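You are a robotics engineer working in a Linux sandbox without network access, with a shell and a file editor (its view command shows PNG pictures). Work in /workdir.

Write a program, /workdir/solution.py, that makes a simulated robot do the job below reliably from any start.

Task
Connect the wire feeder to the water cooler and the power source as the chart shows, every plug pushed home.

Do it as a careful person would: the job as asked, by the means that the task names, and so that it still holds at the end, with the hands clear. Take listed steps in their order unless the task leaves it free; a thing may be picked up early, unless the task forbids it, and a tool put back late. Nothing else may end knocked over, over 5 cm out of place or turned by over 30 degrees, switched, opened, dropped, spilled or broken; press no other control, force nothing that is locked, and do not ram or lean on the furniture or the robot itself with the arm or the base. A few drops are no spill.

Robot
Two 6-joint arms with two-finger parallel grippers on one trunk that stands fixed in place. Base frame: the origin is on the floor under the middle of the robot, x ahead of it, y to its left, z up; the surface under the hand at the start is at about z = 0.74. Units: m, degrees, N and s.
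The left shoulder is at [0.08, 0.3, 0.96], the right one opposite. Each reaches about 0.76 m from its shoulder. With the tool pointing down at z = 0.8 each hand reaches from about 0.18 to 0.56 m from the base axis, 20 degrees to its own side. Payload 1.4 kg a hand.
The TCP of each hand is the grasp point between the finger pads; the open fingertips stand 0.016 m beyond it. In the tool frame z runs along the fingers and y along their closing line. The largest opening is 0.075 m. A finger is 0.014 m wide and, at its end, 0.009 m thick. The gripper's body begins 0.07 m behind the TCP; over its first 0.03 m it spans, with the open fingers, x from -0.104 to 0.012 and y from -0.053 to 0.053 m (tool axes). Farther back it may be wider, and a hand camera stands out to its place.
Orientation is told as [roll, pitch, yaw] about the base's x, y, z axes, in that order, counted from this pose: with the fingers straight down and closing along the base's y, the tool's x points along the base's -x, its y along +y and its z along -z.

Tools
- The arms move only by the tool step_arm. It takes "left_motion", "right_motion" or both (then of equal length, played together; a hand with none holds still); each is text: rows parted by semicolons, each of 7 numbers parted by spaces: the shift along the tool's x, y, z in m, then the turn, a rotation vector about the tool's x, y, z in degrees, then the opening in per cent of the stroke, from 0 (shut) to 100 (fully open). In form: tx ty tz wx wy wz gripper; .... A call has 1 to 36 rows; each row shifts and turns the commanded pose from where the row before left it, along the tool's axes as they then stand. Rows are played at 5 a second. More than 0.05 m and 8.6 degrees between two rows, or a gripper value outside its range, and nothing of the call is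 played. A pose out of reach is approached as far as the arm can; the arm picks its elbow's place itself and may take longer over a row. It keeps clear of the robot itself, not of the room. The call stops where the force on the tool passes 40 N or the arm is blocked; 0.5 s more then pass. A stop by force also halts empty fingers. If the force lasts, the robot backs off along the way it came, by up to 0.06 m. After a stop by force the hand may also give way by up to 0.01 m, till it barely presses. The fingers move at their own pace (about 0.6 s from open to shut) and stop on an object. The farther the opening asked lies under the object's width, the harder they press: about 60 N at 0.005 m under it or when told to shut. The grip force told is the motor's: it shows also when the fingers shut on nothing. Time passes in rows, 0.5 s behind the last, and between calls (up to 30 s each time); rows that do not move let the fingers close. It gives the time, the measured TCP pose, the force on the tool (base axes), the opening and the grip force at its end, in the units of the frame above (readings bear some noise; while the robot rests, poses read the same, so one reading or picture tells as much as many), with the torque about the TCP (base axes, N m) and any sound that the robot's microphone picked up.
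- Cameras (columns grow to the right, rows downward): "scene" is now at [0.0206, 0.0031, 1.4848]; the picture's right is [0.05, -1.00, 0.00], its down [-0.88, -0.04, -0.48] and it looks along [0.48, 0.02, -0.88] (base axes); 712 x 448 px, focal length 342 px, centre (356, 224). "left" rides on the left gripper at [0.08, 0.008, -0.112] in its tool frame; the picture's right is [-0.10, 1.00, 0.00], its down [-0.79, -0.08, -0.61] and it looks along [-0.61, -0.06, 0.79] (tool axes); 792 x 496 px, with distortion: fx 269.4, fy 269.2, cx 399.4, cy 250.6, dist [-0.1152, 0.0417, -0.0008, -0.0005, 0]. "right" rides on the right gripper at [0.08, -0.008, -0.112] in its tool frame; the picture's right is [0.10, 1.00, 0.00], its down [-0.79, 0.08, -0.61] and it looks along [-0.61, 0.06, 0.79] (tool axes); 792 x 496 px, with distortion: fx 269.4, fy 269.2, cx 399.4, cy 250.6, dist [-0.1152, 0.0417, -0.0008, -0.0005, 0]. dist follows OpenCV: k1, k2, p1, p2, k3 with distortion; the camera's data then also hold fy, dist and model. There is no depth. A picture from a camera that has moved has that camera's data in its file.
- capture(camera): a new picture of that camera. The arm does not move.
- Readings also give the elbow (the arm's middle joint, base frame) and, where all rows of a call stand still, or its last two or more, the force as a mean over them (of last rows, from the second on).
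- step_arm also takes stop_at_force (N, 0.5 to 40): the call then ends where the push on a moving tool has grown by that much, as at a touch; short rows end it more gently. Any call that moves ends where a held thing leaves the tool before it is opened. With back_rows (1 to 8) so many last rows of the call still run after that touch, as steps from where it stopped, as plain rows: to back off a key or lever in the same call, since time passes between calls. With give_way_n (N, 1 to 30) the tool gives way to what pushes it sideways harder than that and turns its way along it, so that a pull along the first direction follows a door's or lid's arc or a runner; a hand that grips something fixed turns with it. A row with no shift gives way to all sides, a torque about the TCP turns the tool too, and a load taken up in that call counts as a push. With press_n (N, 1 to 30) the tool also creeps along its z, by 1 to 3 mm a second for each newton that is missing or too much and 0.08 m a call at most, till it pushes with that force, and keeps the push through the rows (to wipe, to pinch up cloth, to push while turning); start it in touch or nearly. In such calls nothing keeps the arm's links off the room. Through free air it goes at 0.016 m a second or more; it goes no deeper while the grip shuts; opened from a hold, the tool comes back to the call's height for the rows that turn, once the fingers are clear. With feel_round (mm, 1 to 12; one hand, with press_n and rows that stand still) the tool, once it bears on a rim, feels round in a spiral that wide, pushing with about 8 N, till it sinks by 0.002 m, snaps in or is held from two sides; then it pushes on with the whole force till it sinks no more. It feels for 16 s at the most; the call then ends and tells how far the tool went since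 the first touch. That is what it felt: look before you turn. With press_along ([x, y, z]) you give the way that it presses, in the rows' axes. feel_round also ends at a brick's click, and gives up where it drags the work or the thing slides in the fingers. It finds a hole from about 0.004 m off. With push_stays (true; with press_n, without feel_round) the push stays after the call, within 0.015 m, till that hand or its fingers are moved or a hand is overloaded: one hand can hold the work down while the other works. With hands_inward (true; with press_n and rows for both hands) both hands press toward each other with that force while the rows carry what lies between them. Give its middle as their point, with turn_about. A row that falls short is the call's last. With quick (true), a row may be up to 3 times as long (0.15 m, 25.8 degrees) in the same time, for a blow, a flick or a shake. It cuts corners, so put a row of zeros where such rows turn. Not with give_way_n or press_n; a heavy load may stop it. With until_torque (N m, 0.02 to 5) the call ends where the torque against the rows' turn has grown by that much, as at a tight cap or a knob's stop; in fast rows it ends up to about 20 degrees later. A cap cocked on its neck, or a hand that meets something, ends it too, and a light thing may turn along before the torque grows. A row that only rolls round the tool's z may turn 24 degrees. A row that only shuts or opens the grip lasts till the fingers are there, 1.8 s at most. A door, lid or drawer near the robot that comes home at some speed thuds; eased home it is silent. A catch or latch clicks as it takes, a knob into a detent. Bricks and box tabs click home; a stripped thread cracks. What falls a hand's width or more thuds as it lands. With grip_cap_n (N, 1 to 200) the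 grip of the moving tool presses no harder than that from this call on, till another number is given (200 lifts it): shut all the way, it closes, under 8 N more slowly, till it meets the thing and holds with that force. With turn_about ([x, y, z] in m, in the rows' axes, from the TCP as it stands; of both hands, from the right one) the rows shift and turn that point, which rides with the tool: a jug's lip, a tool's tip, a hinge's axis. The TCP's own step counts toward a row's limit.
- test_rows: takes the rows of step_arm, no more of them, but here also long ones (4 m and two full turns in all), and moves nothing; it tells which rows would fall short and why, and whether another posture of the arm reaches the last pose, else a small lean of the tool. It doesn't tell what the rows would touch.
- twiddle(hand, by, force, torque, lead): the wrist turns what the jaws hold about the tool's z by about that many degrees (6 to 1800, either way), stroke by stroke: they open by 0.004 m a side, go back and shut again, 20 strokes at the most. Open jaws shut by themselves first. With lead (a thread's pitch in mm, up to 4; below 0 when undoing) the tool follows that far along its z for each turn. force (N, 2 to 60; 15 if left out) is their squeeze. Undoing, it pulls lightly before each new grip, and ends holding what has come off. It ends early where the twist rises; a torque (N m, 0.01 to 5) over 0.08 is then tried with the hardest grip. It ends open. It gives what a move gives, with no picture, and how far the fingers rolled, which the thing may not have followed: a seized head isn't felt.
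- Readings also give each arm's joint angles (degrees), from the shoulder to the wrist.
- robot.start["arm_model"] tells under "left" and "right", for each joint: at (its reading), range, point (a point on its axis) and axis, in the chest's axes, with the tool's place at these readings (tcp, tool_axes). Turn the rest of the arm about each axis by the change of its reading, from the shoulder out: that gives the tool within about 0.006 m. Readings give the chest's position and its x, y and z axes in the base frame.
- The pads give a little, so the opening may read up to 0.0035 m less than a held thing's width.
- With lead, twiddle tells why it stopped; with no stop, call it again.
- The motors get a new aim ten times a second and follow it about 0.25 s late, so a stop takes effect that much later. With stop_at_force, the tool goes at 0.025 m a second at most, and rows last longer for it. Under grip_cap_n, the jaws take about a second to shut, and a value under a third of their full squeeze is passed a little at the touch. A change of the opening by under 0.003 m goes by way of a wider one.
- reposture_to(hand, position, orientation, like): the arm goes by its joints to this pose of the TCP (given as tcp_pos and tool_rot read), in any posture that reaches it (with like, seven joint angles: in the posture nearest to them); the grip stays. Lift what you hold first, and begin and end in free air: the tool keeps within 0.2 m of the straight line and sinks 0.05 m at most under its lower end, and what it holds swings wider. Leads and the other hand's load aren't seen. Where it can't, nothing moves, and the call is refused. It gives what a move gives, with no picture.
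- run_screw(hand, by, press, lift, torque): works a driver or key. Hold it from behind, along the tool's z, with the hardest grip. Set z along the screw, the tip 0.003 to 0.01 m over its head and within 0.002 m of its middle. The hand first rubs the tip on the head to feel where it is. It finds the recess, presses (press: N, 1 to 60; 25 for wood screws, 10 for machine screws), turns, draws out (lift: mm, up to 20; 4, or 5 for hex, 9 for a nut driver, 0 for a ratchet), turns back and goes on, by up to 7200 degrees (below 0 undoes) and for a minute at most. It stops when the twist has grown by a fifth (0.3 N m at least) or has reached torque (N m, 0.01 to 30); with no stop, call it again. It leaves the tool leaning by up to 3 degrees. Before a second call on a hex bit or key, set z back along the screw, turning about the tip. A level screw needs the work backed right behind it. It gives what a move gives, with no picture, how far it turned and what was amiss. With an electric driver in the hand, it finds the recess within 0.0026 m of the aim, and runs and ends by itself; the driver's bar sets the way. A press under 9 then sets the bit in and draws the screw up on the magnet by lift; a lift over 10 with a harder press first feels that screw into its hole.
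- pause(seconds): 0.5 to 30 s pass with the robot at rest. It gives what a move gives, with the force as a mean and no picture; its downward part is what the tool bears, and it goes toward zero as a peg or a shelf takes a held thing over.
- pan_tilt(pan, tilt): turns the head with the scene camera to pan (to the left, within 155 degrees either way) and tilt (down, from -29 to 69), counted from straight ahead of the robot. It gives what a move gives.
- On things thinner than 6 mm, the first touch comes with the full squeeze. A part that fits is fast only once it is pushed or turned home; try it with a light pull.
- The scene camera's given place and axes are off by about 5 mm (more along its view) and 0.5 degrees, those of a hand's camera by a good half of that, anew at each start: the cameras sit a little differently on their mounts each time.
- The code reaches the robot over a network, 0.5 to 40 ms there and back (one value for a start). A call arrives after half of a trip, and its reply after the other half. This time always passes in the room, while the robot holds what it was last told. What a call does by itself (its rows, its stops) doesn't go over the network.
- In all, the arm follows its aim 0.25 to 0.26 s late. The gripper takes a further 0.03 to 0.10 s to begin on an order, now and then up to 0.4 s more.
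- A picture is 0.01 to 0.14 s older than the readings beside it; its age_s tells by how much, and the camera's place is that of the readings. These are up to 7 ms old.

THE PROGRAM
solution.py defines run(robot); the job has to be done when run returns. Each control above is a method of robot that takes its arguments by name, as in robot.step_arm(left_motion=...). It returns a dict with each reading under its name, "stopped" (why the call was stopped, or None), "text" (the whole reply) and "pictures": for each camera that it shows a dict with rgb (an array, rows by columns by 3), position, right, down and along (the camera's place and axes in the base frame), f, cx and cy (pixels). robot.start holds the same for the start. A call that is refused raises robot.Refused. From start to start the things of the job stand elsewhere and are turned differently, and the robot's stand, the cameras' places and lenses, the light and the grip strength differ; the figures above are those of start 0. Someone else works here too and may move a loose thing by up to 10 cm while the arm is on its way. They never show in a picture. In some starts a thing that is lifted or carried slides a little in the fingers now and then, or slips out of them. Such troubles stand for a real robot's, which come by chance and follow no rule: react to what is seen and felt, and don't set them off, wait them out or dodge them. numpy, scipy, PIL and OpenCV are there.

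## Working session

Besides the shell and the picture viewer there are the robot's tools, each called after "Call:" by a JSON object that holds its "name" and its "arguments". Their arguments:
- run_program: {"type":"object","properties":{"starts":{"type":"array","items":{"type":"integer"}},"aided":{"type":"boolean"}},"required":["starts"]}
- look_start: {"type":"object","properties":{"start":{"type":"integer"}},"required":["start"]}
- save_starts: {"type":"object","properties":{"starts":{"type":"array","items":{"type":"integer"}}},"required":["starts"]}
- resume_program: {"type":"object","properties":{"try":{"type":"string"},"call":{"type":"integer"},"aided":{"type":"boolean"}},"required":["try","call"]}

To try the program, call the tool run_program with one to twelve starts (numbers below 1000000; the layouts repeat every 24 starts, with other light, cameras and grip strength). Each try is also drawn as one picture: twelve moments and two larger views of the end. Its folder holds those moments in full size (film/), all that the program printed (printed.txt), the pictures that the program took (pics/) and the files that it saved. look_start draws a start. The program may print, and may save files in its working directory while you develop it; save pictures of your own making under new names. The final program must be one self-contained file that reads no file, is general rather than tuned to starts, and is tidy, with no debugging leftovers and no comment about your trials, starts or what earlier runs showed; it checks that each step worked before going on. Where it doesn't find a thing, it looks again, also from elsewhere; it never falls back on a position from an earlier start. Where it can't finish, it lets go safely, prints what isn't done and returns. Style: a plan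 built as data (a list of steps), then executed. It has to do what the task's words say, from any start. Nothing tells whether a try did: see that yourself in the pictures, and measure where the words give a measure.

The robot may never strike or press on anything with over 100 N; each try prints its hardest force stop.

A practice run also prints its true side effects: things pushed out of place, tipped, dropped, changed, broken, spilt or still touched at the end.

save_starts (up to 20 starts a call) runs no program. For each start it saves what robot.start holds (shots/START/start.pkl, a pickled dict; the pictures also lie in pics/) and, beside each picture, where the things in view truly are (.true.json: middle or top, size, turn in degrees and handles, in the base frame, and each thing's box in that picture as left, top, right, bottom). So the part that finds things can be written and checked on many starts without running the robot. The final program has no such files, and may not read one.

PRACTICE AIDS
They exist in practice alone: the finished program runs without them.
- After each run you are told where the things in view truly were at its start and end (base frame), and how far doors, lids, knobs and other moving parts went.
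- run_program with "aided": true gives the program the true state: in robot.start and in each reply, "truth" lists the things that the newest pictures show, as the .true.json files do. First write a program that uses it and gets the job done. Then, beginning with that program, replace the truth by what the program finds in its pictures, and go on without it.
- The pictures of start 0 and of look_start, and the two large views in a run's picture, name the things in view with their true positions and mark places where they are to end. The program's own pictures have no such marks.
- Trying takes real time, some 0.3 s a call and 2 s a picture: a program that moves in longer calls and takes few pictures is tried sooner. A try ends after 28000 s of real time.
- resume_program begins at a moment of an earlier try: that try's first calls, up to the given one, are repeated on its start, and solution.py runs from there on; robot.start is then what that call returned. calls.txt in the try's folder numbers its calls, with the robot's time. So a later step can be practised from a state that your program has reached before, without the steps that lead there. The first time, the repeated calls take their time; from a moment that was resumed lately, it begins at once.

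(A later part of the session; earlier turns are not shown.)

```bash
cd /workdir; cat src/p6*.py
```

```text
# ------------------------------------------------------------------------------ choosing holds

ENOUGH_ROOM = 0.002
PLENTY_OF_ROOM = 0.014
HIGH_MIDDLE = np.array([0.29, 0.0, 1.155])  # where a lead is held between both hands, over everything
DOWNWARD = Pose(np.zeros(3), spin(1, np.pi / 2))


def grasp(spine, radius, lean, roll):
    """The tool that holds a lying lead there, with a fingertip on the bench, and the tool lifted from there."""
    axes = tool_axes(spine.heading, lean, roll)
    upward = (spin(2, spine.heading) @ spin(0, roll))[..., 2]
    height = 0.003 * np.abs(axes[..., 2, 0]) + (radius + 0.003) * np.abs(axes[..., 2, 1]) - 0.017 * axes[..., 2, 2]
    tool = Pose(spine.at + ((TABLE + height - spine.at[..., 2]) / upward[..., 2])[..., None] * upward, axes)
    return tool, tool.moved(0.065 * upward - 0.012 * spine.ahead)


def open_for(radius):
    return 2 * radius + 0.013


@dataclass
class Hold:
    """A way to hold one end of a lead, so far behind the plug's tip: ready for a socket, or just so as to move it.

    The spine is the pose on the lead between the fingers, with x toward the tip. The hand faces the same way unless it is
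    flipped. The cable is what there is of it between the hold and the lead's other plug. The plug is in the tool's frame.
    """
    side: str
    colour: str
    behind: float
    radius: float
    lean: float
    flip: float = 0.0
    roll: float = 0.0
    cable: float = CABLE_LENGTH
    sighting: Sighting = None
    spine: Pose = None
    merit: float = 0.0
    ready: bool = False
    plug: Pose = None
    width: float = 0.0
    pushes: int = 0

    @property
    def lead(self):
        return LEADS[self.colour]

    @property
    def machine(self):
        return machine_for(self.colour, self.side)

    def tools_at(self, spine, roll=None):
        return grasp(spine @ level(0, 0, 0, self.flip), self.radius, self.lean, self.roll if roll is None else roll)

    @property
    def in_hand(self):
        """The spine in the tool's frame."""
        spine = level(0, 0, TABLE + self.radius, 0)
        return self.tools_at(spine, 0.0)[0].inverse() @ spine

    def outlet(self, spine):
        """Where the cable sets out toward the lead's other end."""
        return spine @ level(min(self.behind - self.lead.length, 0), 0, 0, np.pi)

    @property
    def hanging_length(self):
        return self.cable + self.lead.length

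    @property
    def load(self):
        tip = self.in_hand.points([(min(self.behind, 0.12), 0, 0)])
        return np.vstack([self.outlet(self.in_hand).points([(STIFF_END, 0, 0)]), tip])


def ready_hold(side, colour):
    lead = LEADS[colour]
    return Hold(side, colour, lead.hold_at, lead.radius, lead.lean, ready=True)


def machine_for(colour, side):
    """Each hand serves that one of a lead's two machines which stands more to its side."""
    machines = [name for name in MACHINES if name in dict(CHART[colour])]
    return machines[side == "right"]


def tether_length(cable):
    return cable - 2 * STIFF_END - 0.02


def station(calibration, side):
    """Where a plug's tip is best laid by the arm on that side: out at the end of the row of machines, pointing away."""
    if side == "left":
        return calibration.front @ level(-0.19, bench_end(calibration) - 0.03, 0, np.pi / 2)
    return calibration.front @ level(-0.18, -0.5, 0, -np.pi / 2)


def bench_end(calibration):
    return (calibration.front.inverse() @ calibration.panel("cooler")).at[1] + WALL


def off_the_bench(calibration, points):
    """How far points lie outside the free strip between the machines and the bench's edge."""
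    return Box(calibration.front, (-0.22, -0.62, -1), (-0.07, bench_end(calibration) - 0.02, 1)).distance(points).clip(0)


def nominal_plug(lead):
    """Where a plug lies in the tool's frame when it is held ready."""
    tool, _ = grasp(level(0, 0, TABLE + lead.radius, 0), lead.radius, lead.lean, 0.0)
    return tool.inverse() @ level(lead.hold_at, 0, TABLE + lead.radius, 0)


def room_to_grasp(room, tools, radius):
    opening = open_for(np.max(radius))
    return np.minimum(np.minimum(*(room.clearance_at(tool, opening) for tool in tools)), PLENTY_OF_ROOM)


def crowding(room, bench, lead, spine, radius, tool):
    """How much other leads are in the way of a hand that comes down on this one, counted as a loss of room."""
    beside = grid((-0.006, 0.002, 0.01), (-0.012, -0.006, 0.006, 0.012))
    beside = beside + np.asarray(radius)[..., None, None] * np.sign(beside) * [0, 1]
    camera = tool @ level(*GRIPPER_BALLS[-1, :3], 0)
    under_camera = bench.clutter(lead, Pose(camera.at, spine.axes), grid((-0.012, 0, 0.012), (-0.016, -0.008, 0, 0.008, 0.016)))
    return (0.018 * bench.clutter(lead, spine, beside) + 0.008 * under_camera * (camera.at[..., 2] < TABLE + 0.045)
            + 0.5 * (0.005 - room.gap_to_loops(tool, hand_balls(0.03))).clip(0, 0.05))


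def plug_crowding(bench, lead, plug):
    """The same for other leads that a plug rests on or against."""
    return 0.012 * bench.clutter(lead, plug, grid(-lead.length * np.linspace(0, 1.2, 7), np.linspace(-1, 1, 5) * (lead.radius + 0.003)))


def plugging_pose(room, lead, socket, held):
    """The socket, rolled about its axis so that the hand has most room."""
    rolls = np.arange(-50, 51, 5) * DEG
    mouths = socket @ Pose(np.zeros(3), spin(0, rolls))
    gap = np.min([room.clearance_at(mouths.moved(depth * socket.ahead) @ held.inverse(), opening)
                  for depth, opening in ((lead.pin, open_for(lead.radius)), (-0.04, 2 * lead.radius))], 0)
    gap[overstretched(room.calibration.joints(room.side, mouths.moved(0.04 * socket.ahead) @ held.inverse()))] = -1
    return mouths[np.argmax(np.minimum(gap, 0.008) - 0.005 * np.abs(rolls))]


def moving_holds(room, colour, sighting):
    """The holds for hoisting a lead or for laying its end elsewhere."""
    lead = LEADS[colour]
    on_body = sighting.behind < lead.body[1] - 0.004
    usable = np.flatnonzero(sighting.shown & (on_body | (sighting.behind > lead.length + 0.015)))
    usable = np.r_[usable[:10], usable[10:24:2]]
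    index, flip, lean, roll = grid(usable, (0, np.pi), np.arange(-20, 41, 20) * DEG, np.arange(-30, 31, 15) * DEG).T
    index = index.astype(int)
    spine, behind = sighting.spine[index], sighting.behind[index]
    radius = np.where(on_body, lead.radius, lead.cable_radius)[index]
    tools = grasp(spine @ level(0, 0, 0, flip), radius, lean, roll)
    gap = room_to_grasp(room, tools, radius)
    under_loop = np.minimum.accumulate(room.across_to_loops(sighting.spine, [0, 0.03]))[index] < 0.012
    merit = (gap - 0.03 * roll ** 2 - 0.005 * np.abs(roll) - 0.002 * np.abs(lean) - 0.05 * behind - 0.1 * (behind - 0.14).clip(0)
             - 0.015 * under_loop - crowding(room, sighting.bench, lead, spine, radius, tools[0]))
    pinches = on_body[index] | (np.abs(roll) < 20 * DEG)
    cable = CABLE_LENGTH - (behind - lead.length).clip(0)
    return [Hold(room.side, colour, behind[i], radius[i], lean[i], flip[i], roll[i], cable[i], sighting, spine[i], merit[i])
            for i in np.flatnonzero(pinches & (gap > ENOUGH_ROOM))]


def askew(lead, plug):
    """Whether a held plug lies too far from its place in the fingers to be pushed."""
    error = nominal_plug(lead).inverse() @ plug
    return abs(error.ahead[2]) > 0.25 or abs(error.points([(-lead.hold_at, 0, 0)])[0, 2]) > 0.009


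def room_to_hover(room, hold, tools):
    """What there is of room for a hand that holds an end over the bench, as a merit."""
    tips = tools.points(hold.load)[:, 1]
    gap = np.min([room.clearance_at(tools, 2 * hold.radius)] + [box.distance(tips) - 0.01 for box in room.firm], 0)
    balls = np.vstack([hand_balls(2 * hold.radius), np.column_stack([hold.load, [0.01, 0.01]])])
    soft_gap = room.gap_to_loops(tools, balls)
    return np.where(gap > 0.008, np.minimum(gap, 0.02), -1) + np.minimum(soft_gap, 0.01) + 2 * np.minimum(soft_gap, 0)


def room_to_lay(room, bench, hold, spines, roll):
    """What there is of room on the bench for the hand and the end that it lays down, as a merit."""
    tools = hold.tools_at(spines, roll)
    gap = room_to_grasp(room, tools, hold.radius)
    tips = spines @ level(min(hold.behind, 0.2), 0, 0, 0)
    return (np.where(gap > ENOUGH_ROOM, gap / 2, -1) - crowding(room, bench, hold.lead, spines, hold.radius, tools[0]) / 2
            - (0.02 - np.min([box.distance(tips.at) for box in room.firm], 0)).clip(0) - plug_crowding(bench, hold.lead, tips))


def place_to_lay(room, bench, hold, wanted):
    """The spine and the roll for laying a held end down where there is room, as near as may be to a wanted spine."""
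    calibration = room.calibration
    dx, dy, swing = grid(np.arange(-0.3, 0.081, 0.02), np.arange(-0.16, 0.161, 0.02), np.arange(-60, 61, 10) * DEG).T
    spines = level(*wanted.at[:2], TABLE + hold.radius, wanted.heading) @ level(dx, dy, 0, swing)
    plugs = spines @ level(min(hold.behind, 0.2), 0, 0, 0)
    roll, ease = room.least_turn((0, -20, 20), lambda roll: hold.tools_at(spines, roll)[0])
    merit = (-0.06 * np.abs(dx) - 0.04 * np.abs(dy) - 0.012 * np.abs(swing) + ease
             - 0.4 * (off_the_bench(calibration, plugs.at) + off_the_bench(calibration, spines.at))
             - 0.6 * (0.035 - room.across_to_loops(plugs, np.arange(-0.12, 0.01, 0.03))).clip(0))
    keep = np.argsort(0.012 * RANDOM.uniform(size=len(merit)) - merit)[:600]
    spines, plugs, roll = spines[keep], plugs[keep], roll[keep]
    merit = (merit[keep] + room_to_lay(room, bench, hold, spines, roll)
             - 0.02 * bench.clutter(hold.lead, plugs, grid(np.arange(-0.16, 0.01, 0.02), np.arange(-0.03, 0.031, 0.006))))
    best = np.argmax(merit)
    if merit[best] < -0.5:
        raise Setback("there is no place to lay it down")
    return spines[best], roll[best]


def holding_pose(room, hold, outlets, merit, coming_from=None):
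    """The tool pose, with room and at ease, that puts a held end's outlet at the best of these poses.

    A ready hold's camera is beside the cable, which is to droop away from it. Coming from given joint angles, the wrist is
    not to turn by more than its straight way allows.
    """
    tools = outlets @ hold.outlet(hold.in_hand).inverse()
    q = room.calibration.joints(room.side, tools)
    cramped = 0.03 * (-15 * DEG - q[:, 1]).clip(0) + 0.08 * (np.abs(q[:, 4] - np.pi / 2) - 50 * DEG).clip(0)
    merit = merit + np.minimum(room.leeway(q), 0.055) - ~room.reaches(tools) - cramped
    if hold.ready:
        merit += 0.06 * outlets.axes[:, 2, 2].clip(max=0)
    if coming_from is not None:
        merit -= 0.05 * (np.abs(q - coming_from)[:, 3:] - 80 * DEG).clip(0).sum(1)
    keep = np.argsort(-merit)[:600]
    merit = merit[keep] + RANDOM.uniform(0, 0.002, len(keep)) + room_to_hover(room, hold, tools[keep])
    if merit.max() < -0.5:
        raise Setback(f"there is no room for the {room.side} hand with its end")
    return tools[keep[np.argmax(merit)]]


def following_pose(room, hold, far):
    """Where a hand can hold its end at ease while the cable runs to it from a far outlet."""
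    back, left, height, heading = grid(np.arange(0.1, 0.29, 0.02), np.arange(-0.66, 0.61, 0.02), (0.07, 0.1, 0.13, 0.16),
                                       np.arange(-120, 121, 10) * DEG).T
    spines = room.calibration.front @ level(-back, left, TABLE + height - SOCKET_ROW, heading)
    own = hold.outlet(spines)
    chord = own.at - far.at
    leaving, arriving = (wrapped(heading - np.arctan2(chord[:, 1], chord[:, 0])) for heading in (far.heading, spines.heading))
    at_ease = 0.95 * hold.cable * (1 - (2 * leaving ** 2 - leaving * arriving + 2 * arriving ** 2) / 30)
    stretch = np.linalg.norm(chord + STIFF_END * (own.ahead - far.ahead), axis=1) - tether_length(hold.cable)
    crossed = SIDES[room.side] * chord[:, 1] < 0
    merit = (-0.3 * np.abs(np.linalg.norm(chord, axis=1) - at_ease) - (stretch > -0.005) - crossed - 0.1 * height
             - 0.012 * (leaving ** 2 + leaving * arriving + arriving ** 2) - 0.2 * off_the_bench(room.calibration, spines.at))
    keep = np.argsort(-merit)[:12000]
    return holding_pose(room, hold, own[keep], merit[keep])


def attitudes(dips):
    """Poses at the origin whose x points every way at these dips (degrees), with every roll about it."""
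    heading, dip, roll = grid(np.arange(0, 360, 15), dips, np.arange(0, 360, 15)).T * DEG
    return Pose(np.zeros(3), spin(2, heading) @ spin(1, dip) @ spin(0, roll))


def taking_poses(lead, plugs):
    """The tool poses by which a hand comes up to a hanging plug from the side of its z: afar, to either side, near, and holding it."""
    return [plugs @ Pose(MM * np.array([-up, aside, out]), spin(1, swing * DEG)) @ nominal_plug(lead).inverse()
            for up, aside, out, swing in ((40, 0, 85, 20), (25, 45, 65, 12), (25, -45, 65, 12), (10, 0, 40, 6), (0, 0, 0, 0))]


def clear_of_cable(lead, plug, cable):
    """The pose from which to hold a hanging plug: its own, tipped so that the hand's camera does not push a bent cable."""
    grip = plug @ level(-lead.hold_at, 0, 0, 0)
    passing = (grip.inverse() @ cable).points([(-0.12, 0, 0)])[0]
    return grip @ Pose(np.zeros(3), spin(1, np.clip(passing[2] / -passing[0], 0, 3 * DEG))) @ level(lead.hold_at, 0, 0, 0)


def room_to_take(room, lead, plugs):
    """What there is of room for a hand that comes up to hanging plugs. It counts for less where a dark one shows against the trunk."""
    poses = taking_poses(lead, plugs)
    gap = np.min([room.clearance_at(tools, 0.05) for tools in poses], 0).clip(max=0.04)
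    if lead.look == "dark":
        eyes = poses[0].points(GRIPPER_BALLS[-1:, :3])
        rays = plugs.points(grid((-0.08, -0.04, 0), (-0.025, 0.025), [0])) - eyes
        gap = np.minimum(gap, 0.04 - 0.03 * np.isfinite(TRUNK[0].hit_by(eyes, rays)).mean(1) ** 0.5)
    return gap


def eased(room, lead, plug):
    """A hanging plug that a hand is about to take, rolled a little about its axis if the arm would be cramped."""
    rolls = np.arange(-20, 21, 2) * DEG
    plugs = plug @ Pose(np.zeros(3), spin(0, rolls))
    return plugs[np.argmax(room.clearance_at(taking_poses(lead, plugs)[-1], 0.05).clip(max=0.015) - 0.01 * np.abs(rolls))]


def facing(room, lead, plug):
    """A hanging plug, rolled about its axis so that its z points to the side from which a hand can best take it."""
    plugs = plug @ Pose(np.zeros(3), spin(0, np.arange(-180, 180, 4) * DEG))
    gap = room_to_take(room, lead, plugs)
    if gap.max() < ENOUGH_ROOM:
        raise Setback("the hanging plug is out of reach")
    return plugs[np.argmax(gap)]


def hanging_spot(room, lead, misses):
    """Where a plug is best hung up for this arm to take it: over the middle of the bench, and facing the hand.

    After each miss it is another place.
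    """
    way, front = SIDES[room.side], room.calibration.front
    back, aside, heading = grid(np.arange(0.11, 0.22, 0.02), np.arange(-0.1, 0.3, 0.03), np.arange(40, 150, 5) * DEG).T
    plugs = front @ level(-back, way * aside, TABLE + 0.14 - SOCKET_ROW, 0)
    plugs = level(*plugs.at.T, way * heading) @ DOWNWARD
    merit = (room_to_take(room, lead, plugs) + distances(plugs.at, room.loops).min(1).clip(max=0.05)
             - 0.1 * np.abs(back - 0.16) - 0.1 * np.abs(plugs.at[:, 1]) + RANDOM.uniform(0, 0.003 + 0.01 * misses, len(back)))
    return plugs[np.argmax(merit)]


def hoisting_pose(room, hold, spot):
    """Where a hand holds its end so that the other plug hangs at a spot, with the cable bending away from the hand that is to
    take it there. If this hand keeps its hold, the two holds are to twist the cable little."""
    outlets = attitudes((0, 20, 40, 50, 60, 75))
    outlets = outlets.moved(spot.at - dangling(outlets, hold.hanging_length).at[-1])
    sideways = outlets.ahead * [1, 1, 0]
    merit = 0.015 * (sideways @ spot.axes[:, 2]).clip(max=0) - 0.01 * np.linalg.norm(sideways, axis=1)
    if hold.ready:
        hand_side = outlets.heading - np.arctan2(outlets.axes[:, 2, 1], outlets.axes[:, 2, 2])
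        merit += 0.01 * SIDES[hold.side] * wrapped(hand_side - np.pi) + 0.12 * outlets.axes[:, 2, 2].clip(max=0.6)
    return holding_pose(room, hold, outlets, merit)


def shedding_pose(room, hold, outlet, spot, way):
    """Where a hand holds a hanging lead rolled so far to one side that the cable falls off its camera."""
    outlets = attitudes((0, 20, 40))
    outlets = outlets.moved(spot.at - dangling(outlets, hold.hanging_length).at[-1])
    return holding_pose(room, hold, outlets, 0.2 * way * outlets.axes[:, 2, 1] + 0.02 * outlets.ahead @ outlet.ahead)


def shifted_pose(room, hold, outlet, shift):
    """Where a hand holds its end so that the hanging lead is shifted by so much, or by as much as can be."""
    steps = grid(np.linspace(0, 1, 6), np.linspace(0, 1, 6), np.arange(-20, 21, 10) * DEG)
    shifts = steps[:, [0, 0, 1]] * shift
    outlets = Pose(outlet.at + shifts, spin(2, steps[:, 2]) @ outlet.axes)
    return holding_pose(room, hold, outlets, -0.5 * np.linalg.norm((shift - shifts) * [1, 1, 0.5], axis=1) - 0.05 * np.abs(steps[:, 2]))


def leaving_pose(room, hold, outlet, spot):
    """Where a hand first hoists a lead, if loops lie over it on its way to the spot: short of them. Else None."""
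    front = room.calibration.front
    held, wanted = (front.inverse() @ outlet).at[1], (front.inverse() @ spot).at[1]
    way = np.sign(held - wanted)
    loops = way * front.inverse().points(room.loops[1:])[:, 1]
    between = loops[(loops > way * wanted) & (loops < way * held)]
    if len(between) == 0:
        return None
    outlets, beyond = attitudes((0, 20, 40, 60, 75)), between.max() - way * wanted + 0.07
    beyond = beyond + RANDOM.uniform(0, 0.15, len(outlets.at))
    tips = spot.at - 0.05 * UP + way * beyond[:, None] * front.axes[:, 1]
    outlets = outlets.moved(tips - dangling(outlets, hold.hanging_length).at[-1])
    return holding_pose(room, hold, outlets, 0.01 * outlets.ahead @ outlet.ahead - 0.1 * beyond)


def lowering_poses(room, hold, outlet, goal):
    """Poses by which a hand sets a hanging lead's foot down before the machines and then leans the lead toward a goal."""
    front = room.calibration.front
    foot = front.points([(-0.12, front.inverse().points([outlet.at])[0, 1], TABLE - SOCKET_ROW)])[0]
    for angle in np.array([0, 20, 45]) * DEG:
        slope = np.sin(angle) * unit((goal.at - foot) * [1, 1, 0]) + np.cos(angle) * UP
        outlets = attitudes((0, 20, 40, 60))
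        outlets = outlets.moved(foot + (hold.hanging_length - 0.24) * slope - dangling(outlets, 0.2).at[-1])
        yield holding_pose(room, hold, outlets, 0.03 * outlets.axes[:, 2, 2] - 0.05 * outlets.ahead @ slope)


def spread_pose(room, hold, cable):
    """Where a hand holds its end when the lead sags between both hands."""
    inward = np.array([0, -SIDES[hold.side], 0])
    outlets = attitudes((0, 20, 40)).moved(HIGH_MIDDLE - 0.38 * cable * inward)
    return holding_pose(room, hold, outlets, 0.04 * outlets.ahead @ unit(inward - 0.4 * UP))


def releasing_pose(room, hold, far, cable, coming_from):
    """Where a hand can let go of its end so that it hangs still from a far outlet."""
    end = dangling(far, cable - 0.015)[-1]
    outlets = attitudes((-30, -45, -60, -75, -89))
    outlets = outlets.moved(end.at + 0.06 * (-end.ahead - outlets.ahead))
    return holding_pose(room, hold, outlets, -0.05 * outlets.ahead @ end.ahead, coming_from)
```

```bash
cd /workdir; cat src/p7*.py
```

```text
# ------------------------------------------------------------------------------ the job

STILL = level(0, 0, 0, 0)
MOVES, SEARCHES = 24, 2
STROKES = (7, 14)  # how often a plug feels for its socket, after a first look at it and after a second
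FLEX = 0.0003  # how far an arm bends, unknown to its readings, for each newton
PUSHES = ((7, 0.0006), (13, 0.0015), (20, 0.003), (26, 0.003), (31, 0.003), (35, 0.003))  # newtons, and the depth they must reach
PULLS = (4, 10, 16, 21, 26, 30, 34, 37)
INWARD = np.array([MM, 0, 0])
WIGGLE = 2 * DEG * np.array([(1, 0), (0, 1), (-1, 0), (0, -1), (0, 0)])


class Push:
    """Feels for a socket with a held plug, and pushes it home. Places are those of its tip in the socket's frame."""

    def __init__(self, job, hold, mouth):
        self.job, self.body, self.side, self.mouth, self.plug = job, job.body, hold.side, mouth, hold.plug
        self.deepest = hold.lead.pin + 0.006
        self.frame = level(*mouth.at, mouth.heading)
        self.likeliest = MM * np.array([0, 0.5 + 0.7 * SIDES[hold.side], 0])
        self.wind_up = np.zeros(3)
        self.lag = STILL

    @property
    def tip(self):
        return (self.frame.inverse() @ self.job.tool(self.side) @ self.plug).at

    @property
    def clicked(self):
        return "snap" in self.body.heard

    def tool_at(self, place, tilt=(0, 0)):
        return self.mouth.moved(self.frame.axes @ place).nudged([0, 0, 0, 0, *tilt]) @ self.plug.inverse()

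    def command(self, place, force=0, tilt=(0, 0)):
        """What keeps the soft wrist at a place while the tip bears on with a force."""
        q = backward(self.side, self.job.as_read(self.side, self.tool_at(place + self.wind_up, tilt)))
        tips = forward(self.side, q + 1e-5 * np.vstack([np.zeros(6), np.eye(6)])).points([self.plug.at])[:, 0]
        torque = (tips[1:] - tips[0]) / 1e-5 @ self.mouth.ahead * force
        return forward(self.side, q + torque / JOINT_STIFFNESS) @ self.lag

    def play(self, *commands):
        self.body.play({self.side: commands}, pace=0.2)

    def run_up(self, place):
        """Draws back and comes slowly up to a place, so that the joints' friction always acts the same way."""
        back = np.r_[place[0] - 0.005, self.tip[1:]]
        self.play(self.command(back), *(self.command(place - short * INWARD) for short in (8, 8, 6.5, 5, 3.5, 2, 1, 0)))
        self.wind_up += 0.7 * (place - self.tip)

    def find_rim(self):
        """Touches the socket beside its hole. Returns how deep that is."""
        beside = self.likeliest + [0, -0.007 * SIDES[self.side], 0.002]
        self.job.settle(self.side, self.tool_at(beside - 16 * INWARD))
        self.lag = self.body.read[self.side].inverse() @ self.body.aim[self.side]
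        self.run_up(beside - 8 * INWARD)
        for depth in range(-5, 10, 2):
            self.play(self.command(beside + (depth - 1) * INWARD), self.command(beside + depth * INWARD))
            if self.tip[0] < (depth - 2.3) * MM:
                break
        force = PUSHES[0][0]
        self.play(self.command(self.tip + INWARD, force / 2), self.command(self.tip + 2 * INWARD, force))
        return self.tip[0] - FLEX * force

    def drive(self, rim):
        """Pushes ever harder, as long as the plug seems to be in the hole, till it clicks. Returns how deep it has gone."""
        entry = self.tip
        depth = entry[0] - rim
        for force, least in PUSHES:
            last = -1
            while last + 0.001 < depth < self.deepest and not self.clicked:
                place = self.tip + 2 * INWARD + 0.25 * (entry - self.tip) * [0, 1, 1]
                rising = [self.command(place - INWARD, force - 3)] if last < 0 else []
                self.play(*rising, *(self.command(place, force, tilt) for tilt in (WIGGLE if force > 30 else WIGGLE[-1:])))
                last, depth = depth, self.tip[0] - FLEX * force - rim
            if depth < least:
                break
        return depth

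    def pull(self, rim):
        """Pulls ever harder till the plug is out of the hole. Returns whether it is."""
        for force in PULLS:
            if self.tip[0] + FLEX * force > rim:
                self.play(self.command(self.tip - 3 * INWARD, -force), self.command(self.tip - 4 * INWARD, -force))
        return self.tip[0] < rim + 0.004

    def run(self, strokes):
        rim = self.find_rim()
        spots = MM * grid([0], np.arange(-10, 10.1, 0.5), np.arange(-10, 10.1, 0.5))
        across_fingers = (spots - self.likeliest) @ self.frame.axes.T @ self.mouth.axes
        chance = (1 + np.square(across_fingers / [1, 0.004, 0.0055]).sum(1)) ** -2
        for _ in range(strokes):
            aim = spots[np.argmax(chance)] + [rim, 0, 0.0007]
            self.run_up(aim - 3 * INWARD)
            self.play(*(self.command(aim + depth * INWARD) for depth in (-2, -1, 0, 1)))
            touch = self.tip
            depth = self.drive(rim)
            if self.clicked:
                return self.play(self.command(np.r_[rim + depth, touch[1:]]))
            if depth > PUSHES[-1][1]:
                self.pull(rim)
                raise Setback("the plug did not click home")
            apart = np.square(spots - touch)[:, 1:].sum(1)
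            chance *= 1 - 0.95 * np.exp(-apart / 0.002 ** 2)
            chance *= 1 - 0.5 * np.exp(-np.square(spots + [0, 0, 0.0007] - aim)[:, 1:].sum(1) / 0.001 ** 2)
            if depth > PUSHES[0][1]:
                chance *= 0.2 + np.exp(-apart / 0.003 ** 2)
        raise Setback("the plug did not find the socket")


class Job:
    def __init__(self, robot):
        self.robot = robot
        self.body = Body(robot)
        mounts = {side: self.body.read[side].inverse() @ View(side, robot.start["pictures"][side]).read for side in SIDES}
        self.calibration = Calibration(self.body.read, mounts)
        self.drift = {side: STILL for side in SIDES}
        self.mounted = set()
        self.arms = []
        self.seated = []
        self.holds = {}
        self.tried = []
        self.misses = self.searches = self.snags = 0
        self.way_out = {}

    # --- seeing

    def view(self, camera, picture=None):
        """A picture with its pose, its looks and the robot marked in it."""
        view = View(camera, picture or self.robot.capture(camera=camera)["pictures"][camera])
        if camera in SIDES and camera not in self.mounted and self.body.opening[camera] > STROKE - 0.002:
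            if self.calibration.fit_mount(view, STROKE):
                self.mounted.add(camera)
        view.pose = self.calibration.camera(view)
        for side in SIDES:
            if side == camera:
                view.mark_hand(self.calibration.mount[side], self.body.opening[side])
            else:
                centres, radii = self.balls(side)
                view.mark_balls(centres, radii + 0.008)
        view.mark_trunk()
        view.classify()
        return view

    def look(self, camera, picture=None, wide=False):
        """A picture that has also been used to correct the calibration."""
        view = self.view(camera, picture)
        if camera == "scene" and not self.holds:
            self.calibration.find_machines(view)
        view.anchored = self.calibration.update(view, view.robot, wide)
        if camera in SIDES and not view.anchored:
            view.anchored = self.calibration.update(view, view.robot, wide=True)
        if camera in SIDES:
            self.drift[camera] = view.pose @ self.calibration.camera(view).inverse()
        return view

    def bench(self, camera):
        return Bench(self.look(camera), self.calibration, self.seated)

    def lookout(self, side, wanted):
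        """The pose with room for an arm that comes nearest to the wanted (back, left, heading, lean) at the feeder."""
        places = grid(np.arange(0.1, 0.25, 0.03), np.arange(-0.48, 0.49, 0.04), wanted[2] + np.arange(-40, 41, 20) * DEG,
                      np.array([10, 28, 47]) * DEG)
        back, left, heading, lean = places.T
        spots = self.calibration.panel("feeder") @ level(-back, left, 0.11 - 0.06 * lean, heading)
        tools = Pose(spots.at, tool_axes(spots.heading, lean))
        gap = self.room(side).clearance_at(tools, STROKE)
        merit = np.minimum(gap, 0.035) - np.abs(places - wanted) @ [0.05, 0.02, 0.01, 0.01]
        best = np.argmax(np.where(gap > 0.02, merit, -1))
        return (tools[best], merit[best]) if gap[best] > 0.02 else (None, -1)

    def benches(self):
        """The bench as the head sees it, then as a hand sees it toward the left and toward the right."""
        yield self.bench("scene")
        for way in SIDES.values():
            lookouts = {side: self.lookout(side, (0.17, -0.05 * way, 90 * DEG * way, 28 * DEG)) for side in self.arms}
            side = max(lookouts, key=lambda side: lookouts[side][1])
            if lookouts[side][0] is not None:
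                self.go({side: lookouts[side][0]})
                bench = self.bench(side)
                self.park(side)
                yield bench

    # --- moving

    def joints(self, side):
        return self.calibration.true_joints(side, self.body.read[side])

    def balls(self, side):
        return self.calibration.balls(side, self.joints(side), self.body.opening[side])

    def tool(self, side):
        return self.drift[side] @ self.calibration.true_tool(side, self.body.read[side])

    def as_read(self, side, tool):
        return self.calibration.read_tool(side, self.drift[side].inverse() @ tool)

    def room(self, side, alone=False):
        far = other(side)
        if alone:
            return Room(side, self.calibration, self.seated)
        return Room(side, self.calibration, self.seated, self.balls(far), self.hanging(far).at if list(self.holds) == [far] else -UP)

    def room_beside(self, side, far_tool):
        """An arm's room when the other arm's tool is at a pose."""
        far = other(side)
        return Room(side, self.calibration, self.seated, self.calibration.balls(far, self.calibration.joints(far, far_tool), 0.03))

    def anchor(self, colour):
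        """Where the cable leaves the lead's seated plug, if there is one."""
        return next((socket_outlet(self.calibration, *end) for end in self.seated if end[0] == colour), None)

    def outlet(self, side):
        return self.holds[side].outlet(self.tool(side) @ self.holds[side].in_hand)

    def hanging(self, side):
        """Poses along the lead that hangs from this hand, down to the tip of its other plug."""
        return dangling(self.outlet(side), self.holds[side].hanging_length)

    @property
    def cable(self):
        """How much cable there is between the hands, or between one hand and the other plug."""
        return CABLE_LENGTH + sum(hold.cable - CABLE_LENGTH for hold in self.holds.values())

    def go(self, goals, pace=1.0):
        """Takes one arm or both by a clear way to tool poses."""
        goal = np.array([self.calibration.joints(side, tool) for side, tool in goals.items()])
        if overstretched(goal).any():
            raise Setback("a place is out of reach")
        movers = [Mover(self.room(side, alone=len(goals) == 2), max(self.body.opening[side], self.body.grip[side]),
                        self.holds[side].load if side in self.holds else np.zeros((0, 3))) for side in goals]
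        ties = []
        for side in set(goals) & set(self.holds):
            ties = [self.anchor(self.holds[side].colour), *(self.outlet(far) for far in self.holds if far not in goals)]
        ties = [tie.points([(STIFF_END, 0, 0)])[0] for tie in ties if tie]
        route = Router(movers, ties, tether_length(self.cable)).route(np.array([self.joints(side) for side in goals]), goal)
        self.drift.update({side: STILL for side in goals})
        self.body.move({side: forward(side, self.calibration.read_joints(side, route[:, i])) for i, side in enumerate(goals)},
                       pace=pace, rest=1)
        for side in goals:
            if np.linalg.norm(self.body.read[side].at - self.body.aim[side].at) > 0.025 + 0.015 * len(goals):
                raise Setback(f"the {side} arm fell short")

    def glide(self, side, *tools, pace=0.5, **options):
        self.body.move({side: [self.as_read(side, tool) for tool in tools]}, pace=pace, **options)

    def settle(self, side, tool, within=0.0007):
        """Glides to a pose, and makes up for what the soft joints leave short."""
        for _ in range(3):
            self.glide(side, tool, rest=1)
            if not within < np.linalg.norm(self.tool(side).at - tool.at) < 0.008:
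                break

    def park(self, side):
        missing = PARKED - self.calibration.read_joints(side, self.joints(side))
        if np.abs(missing).max() > 6 * DEG:
            self.go({side: self.calibration.tool(side, self.joints(side) + missing)})

    # --- choosing what to take

    def open_machines(self, colour):
        return [machine for machine, _ in CHART[colour] if (colour, machine) not in self.seated]

    def holds_in_view(self, bench, colour):
        lead = LEADS[colour]
        ends = bench.ends(lead)
        if len(ends) < 2:
            ends += [lost for lost in bench.lost_ends(lead) if all(np.linalg.norm(lost.plug.at - end.plug.at) > 0.2 for end in ends)]
        return [hold for end in ends[:2] for side in self.arms for hold in moving_holds(self.room(side), colour, end)]

    def worth(self, hold):
        """A hold's merit, less something if it is like one that has been tried, if its plug is in doubt or if it is the other arm's end."""
        alike = sum(side == hold.side and np.linalg.norm(at - hold.spine.at) < 0.025 for side, at in self.tried)
        inward = max(-SIDES[hold.side] * hold.spine.ahead @ self.calibration.panel("feeder").axes[:, 1], 0)
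        return hold.merit - 0.008 * alike * (1 + alike) - (alike > 2) - 0.04 * max(0.5 - hold.sighting.match, 0) - 0.008 * inward

    def choose_hold(self, colour):
        """The best hold on a lead that lies on the bench; or None. While no plug of it can be had, the hands look too."""
        best = None
        for bench in self.benches():
            holds = [hold for hold in self.holds_in_view(bench, colour) if self.worth(hold) > -0.3]
            best = max(filter(None, [best, *holds]), key=self.worth, default=None)
            if best and best.sighting.match > 0:
                break
        return best

    # --- handling leads

    def aim_again(self, hold):
        """The hold, corrected sideways by a look from close behind."""
        bench, lead = self.bench(hold.side), hold.lead
        if hold.behind > lead.length:
            spine, match = bench.cable_near(lead, hold.spine)
        else:
            plug, match = bench.plug_near(lead, hold.sighting.plug)
            spine = plug @ hold.sighting.plug.inverse() @ hold.spine
        if match > PLUG_MATCH:
            spine = spine.moved((spine.inverse() @ hold.spine).at[0] * spine.ahead)
            if room_to_grasp(self.room(hold.side), hold.tools_at(spine), hold.radius) > -0.001:
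                return replace(hold, spine=spine)
        if bench.shows("wood", hold.spine.points(grid(np.linspace(-0.015, 0.015, 7), [0], [0]))).mean() > 0:
            raise Setback("it is not where it was seen")
        return hold

    def touch_down(self, side, tool, above):
        """Lowers the tool to a pose, or till it bears on something."""
        self.way_out[side] = above
        self.glide(side, tool.toward(above, 0.85), tool.toward(above, 0.55), rest=1)
        with suppress(Snag):
            self.glide(side, tool, pace=0.1, stop_at_force=15)

    def close_on(self, hold, plug):
        """Shuts the fingers on a lead whose plug is at this pose, and notes how it then lies between them."""
        self.body.set_grip(hold.side, 0)
        width = self.body.opening[hold.side]
        if not -0.0045 < width - 2 * hold.radius < 0.002:
            raise Setback("the fingers did not close on it alone")
        plug = self.tool(hold.side).inverse() @ plug
        plug = Pose(plug.at * [1, 0, 1], spin(1, np.arctan2(plug.ahead[0], plug.ahead[2]) - np.pi / 2))
        self.holds[hold.side] = replace(hold, plug=plug, width=width)
        self.misses = self.snags = 0

    def pick_up(self, colour):
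        hold = self.choose_hold(colour)
        if not hold:
            self.searches += 1
            raise Setback(f"the {colour} lead is not in view and in reach")
        side = hold.side
        self.tried.append((side, hold.spine.at))
        self.body.grip[side] = open_for(hold.radius)
        self.go({side: hold.tools_at(hold.spine)[1]})
        hold = self.aim_again(hold)
        self.touch_down(side, *hold.tools_at(hold.spine))
        self.close_on(hold, hold.spine @ level(hold.behind, 0, 0, 0))
        self.back_away()

    def put_down(self, hold):
        """Lays a held end on the bench: right there if the lead's other plug is seated, else out to the side."""
        side, room = hold.side, self.room(hold.side)
        wanted = self.tool(side) @ hold.in_hand
        if not self.anchor(hold.colour):
            wanted = station(self.calibration, side) @ level(-hold.behind, 0, 0, 0)
        tool, above = hold.tools_at(*place_to_lay(room, self.bench("scene"), hold, wanted))
        hanging = self.outlet(side).at[2] > TABLE + hold.cable
        for pose in [*(lowering_poses(room, hold, self.outlet(side), above) if hanging else ()), above]:
            self.go({side: pose}, pace=0.5)
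        self.touch_down(side, tool.toward(above, 0.04), above)
        del self.holds[side]

    def hoist(self, hold):
        """Lifts a lead by its held end till it hangs free. What lies on it slides off, and so does the cable if it lies on the hand."""
        room, outlet = self.room(hold.side), self.outlet(hold.side)
        spot = hanging_spot(self.room(other(hold.side), alone=True), hold.lead, self.misses)
        self.misses += 1
        if hold.ready:
            first = shedding_pose(room, hold, outlet, spot, np.copysign(1, outlet.axes[2, 1]) * (-1) ** self.misses)
        else:
            first = outlet.at[2] < TABLE + hold.cable and leaving_pose(room, hold, outlet, spot)
        for tool in filter(None, (first, hoisting_pose(room, hold, spot))):
            self.go({hold.side: tool}, pace=0.5)

    def spread(self):
        """Brings both hands to where the lead sags between them, high over the bench."""
        self.go({side: spread_pose(self.room(side, alone=True), hold, self.cable) for side, hold in self.holds.items()})

    def let_go(self, hold):
        """Of two held ends, lets this one hang from the other."""
        side, keeper = hold.side, self.holds[other(hold.side)]
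        self.spread()
        high = hoisting_pose(self.room(keeper.side, alone=True), keeper, hanging_spot(self.room(side, alone=True), hold.lead, 0))
        low = releasing_pose(self.room_beside(side, high), hold, keeper.outlet(high @ keeper.in_hand), self.cable, self.joints(side))
        self.go({keeper.side: high, side: low})
        del self.holds[side]
        self.body.set_grip(side, STROKE)
        self.glide(side, low.moved(0.07 * (low @ hold.in_hand).axes[:, 2]))

    def watch_hanging(self, side, lead, expected):
        """Finds a hanging plug, and waits till it has stopped swinging."""
        last, seen = np.zeros(2), expected
        for _ in range(8):
            sight = Sight(self.view(side))
            seen, match = find_hanging(sight, lead, Pose(seen.at, expected.axes), 0.07)
            if match < 2 * PLUG_MATCH:
                seen, match = max((seen, match), find_hanging(sight, lead, expected, 0.15), key=lambda fit: fit[1])
            if match < PLUG_MATCH:
                raise Setback("the plug does not hang where it should")
            pixel = sight.view.project(seen.at - lead.length / 2 * seen.ahead)[0]
            if np.linalg.norm(pixel - last) < 2.5:
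                break
            last = pixel
            self.body.wait(1.5)
        return seen

    def reach_for_hanging(self, far):
        """Brings the free hand up to the plug that hangs from this hold. One that a kink keeps aside is brought over first."""
        side, lead = other(far.side), far.lead
        self.body.grip[side] = STROKE
        expected = facing(self.room(side), lead, self.hanging(far.side)[-1])
        self.go({side: taking_poses(lead, expected)[0]})
        seen = self.watch_hanging(side, lead, expected)
        if far.ready and self.misses < 2 and seen.at[2] > expected.at[2] + 0.05:
            raise Setback("the cable lies on the hand that holds it")
        if np.linalg.norm(seen.at - expected.at) > 0.05:
            outlet = self.outlet(far.side)
            self.go({far.side: shifted_pose(self.room(far.side), far, outlet, expected.at - seen.at)}, pace=0.3)
            seen = self.watch_hanging(side, lead, expected.moved(seen.at - expected.at + self.outlet(far.side).at - outlet.at))
        return facing(self.room(side), lead, seen)

    def take_hanging(self, far):
        """Takes the plug that hangs from the other hand's hold, ready for its socket, after a look at it from three sides."""
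        side, lead, sights = other(far.side), far.lead, []
        plug = self.reach_for_hanging(far)
        self.way_out[side], *lookouts, _ = taking_poses(lead, plug)
        for tool in lookouts:
            self.glide(side, tool, pace=0.7, rest=1)
            sights.append(Sight(self.look(side)))
        plug, cable, match = fit_hanging(sights, lead, plug, 0.025)
        if match < PLUG_MATCH:
            raise Setback("the plug does not hang still")
        self.settle(side, taking_poses(lead, eased(self.room(side), lead, clear_of_cable(lead, plug, cable)))[-1])
        self.close_on(ready_hold(side, far.colour), plug)
        far.cable -= np.clip((plug.at - self.hanging(far.side).at[-1])[2] - 0.02, 0, 0.1)

    def mouth(self, hold):
        """The socket for a held plug, rolled to suit the hand."""
        room = Room(hold.side, self.calibration, [end for end in self.seated if end != (hold.colour, hold.machine)])
        return plugging_pose(room, hold.lead, self.calibration.socket(hold.machine, hold.colour), hold.plug)

    def plug_in(self, hold):
        """Takes a held plug to its socket, with the other end following if that is held too, and pushes it home."""
        side, partner, mouth = hold.side, self.holds.get(other(hold.side)), self.mouth(hold)
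        panel = self.calibration.panel(hold.machine)
        toward_middle = np.copysign(1, (panel.at - mouth.at) @ panel.axes[:, 1] + 0.01 * SIDES[side]) * panel.axes[:, 1]
        beside_label = (0.047 if hold.colour == "black" else 0.038) * toward_middle
        goals = {side: mouth.moved(0.004 * UP - 0.028 * mouth.ahead + beside_label) @ hold.plug.inverse()}
        if partner:
            goals[partner.side] = following_pose(self.room_beside(partner.side, goals[side]), partner,
                                                 socket_outlet(self.calibration, hold.colour, hold.machine))
            self.spread()
        self.go(goals)
        seen = held_plug(self.look(side), hold.lead, self.tool(side) @ hold.plug)
        hold.plug = self.tool(side).inverse() @ seen
        if abs(self.body.opening[side] - hold.width) > 0.002 or askew(hold.lead, hold.plug):
            hold.ready = False
            raise Setback("the plug has slid in the fingers")
        hold.pushes += 1
        hold.ready = hold.pushes < len(STROKES)
        self.way_out[side] = self.mouth(hold).moved(-0.028 * mouth.ahead) @ hold.plug.inverse()
        self.glide(side, self.way_out[side], rest=1)
        self.look(side)
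        mouth = self.mouth(hold)
        Push(self, hold, mouth).run(STROKES[hold.pushes - 1])
        self.seated.append((hold.colour, hold.machine))
        del self.holds[side]
        self.way_out[side] = self.tool(side).moved(0.035 * mouth.axes[:, 2] - 0.02 * mouth.ahead)

    def unplug(self, colour):
        """Draws a lead's only seated plug out again, so that the other one can be taken afresh."""
        side = next(side for side in SIDES if (colour, machine_for(colour, side)) in self.seated)
        hold, partner = replace(ready_hold(side, colour), plug=nominal_plug(LEADS[colour])), self.holds.get(other(side))

        def poses():
            mouth = self.mouth(hold)
            plug = mouth.moved(hold.lead.pin * mouth.ahead)
            return mouth, plug, plug.moved(0.04 * mouth.axes[:, 2] - 0.02 * mouth.ahead) @ hold.plug.inverse()

        above = poses()[2]
        if partner:
            self.go({partner.side: following_pose(self.room_beside(partner.side, above), partner, self.anchor(colour))})
        self.body.grip[side] = open_for(hold.radius)
        self.go({side: above})
        self.look(side)
        mouth, plug, self.way_out[side] = poses()
        self.settle(side, plug @ hold.plug.inverse())
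        self.close_on(hold, plug)
        if not Push(self, self.holds[side], mouth).pull(0):
            del self.holds[side]
            raise Setback("the plug does not come out")
        self.seated.remove((colour, hold.machine))
        self.way_out[side] = mouth.moved(-0.03 * mouth.ahead) @ self.holds[side].plug.inverse()

    def back_away(self):
        while self.way_out:
            self.glide(*self.way_out.popitem())

    def check_holds(self):
        """Notes what has slid in the fingers or out of them."""
        for side, hold in list(self.holds.items()):
            width = self.body.opening[side]
            if width < 0.004 or self.snags > 2:
                print(f"The {hold.colour} lead {'is caught' if self.snags > 2 else 'has slipped'}, and the {side} hand gives it up.")
                del self.holds[side]
            elif abs(width - hold.width) > 0.002:
                hold.ready = False

    def free_hands(self):
        """Opens, backs away and parks each hand that has nothing to hold, in spite of setbacks."""
        for _ in range(3):
            try:
                self.check_holds()
                free = [side for side in SIDES if side not in self.holds]
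                for side in free:
                    if self.body.grip[side] == 0:
                        self.body.set_grip(side, min(STROKE, self.body.opening[side] + 0.015))
                self.back_away()
                for side in free:
                    self.park(side)
                return
            except Setback as setback:
                print(f"Freeing the hands: {setback}")

    def attempt(self, action, *details):
        try:
            action(*details)
        except (Setback, ValueError) as setback:
            print(f"Setback: {setback}")
            self.snags += isinstance(setback, Snag)
        self.free_hands()

    def next_move(self, colour):
        """Does the next thing toward seating a lead. Both plugs are taken ready first, so that neither end falls off the bench."""
        holds = sorted(self.holds.values(), key=lambda hold: (hold.ready, hold.machine != "feeder"))
        if len(holds) == len(self.open_machines(colour)) and holds[0].ready:
            self.plug_in(holds[0])
        elif self.anchor(colour):
            self.unplug(colour)
        elif not holds:
            self.pick_up(colour)
        elif len(holds) == 2:
            self.let_go(holds[0])
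            self.take_hanging(holds[1])
        elif self.misses > 3:
            self.put_down(holds[0])
        else:
            self.hoist(holds[0])
            self.take_hanging(holds[0])

    def lay_all_down(self):
        for side in 2 * list(self.holds):
            if side in self.holds:
                self.attempt(self.let_go if len(self.holds) == 2 else self.put_down, self.holds[side])
        self.holds.clear()
        self.free_hands()

    def look_close(self, side):
        tool, _ = self.lookout(side, (0.1, 0.12 * SIDES[side], 0, 47 * DEG))
        if tool:
            self.go({side: tool})
            if self.look(side, wide=True).anchored and side not in self.arms:
                self.arms.append(side)

    # --- the steps

    def get_bearings(self):
        """Finds the machines, and the errors of the cameras and of the arms."""
        pictures = self.robot.start["pictures"]
        self.look("scene", pictures["scene"])
        self.arms = [side for side in SIDES if self.look(side, pictures[side], wide=True).anchored]
        self.free_hands()
        self.look("scene")
        for side in SIDES:
            self.attempt(self.look_close, side)

    def lay_out(self, colour):
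        """Lays one end of a lead out to the side, where it stays in reach when the other leads hang over the bench."""
        self.tried = []
        for _ in range(0 if self.anchor(colour) else 3):
            if not self.holds:
                self.attempt(self.pick_up, colour)
        self.lay_all_down()

    def connect(self, colour):
        """Brings this lead's plugs into their sockets, unless they sit there."""
        self.tried, self.searches = [], 0
        for _ in range(MOVES):
            if self.searches < SEARCHES and self.open_machines(colour):
                self.attempt(self.next_move, colour)
        self.lay_all_down()

    def report(self):
        for colour, ends in CHART.items():
            for machine in self.open_machines(colour):
                print(f"Not done: the {colour} lead is not in {dict(ends)[machine]} of the {machine}.")


def make_plan():
    """The leads go in from right to left, and lower sockets before the ones over them. A second round makes good what is missing."""
    right, left = [("connect", colour) for colour in ("black", "green", "grey")], [("connect", "blue"), ("connect", "red")]
    return [("get_bearings",), *right, ("lay_out", "red"), *left, *right, *left, ("report",)]


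def run(robot):
    job = Job(robot)
    for action, *details in make_plan():
        getattr(job, action)(*details)
```

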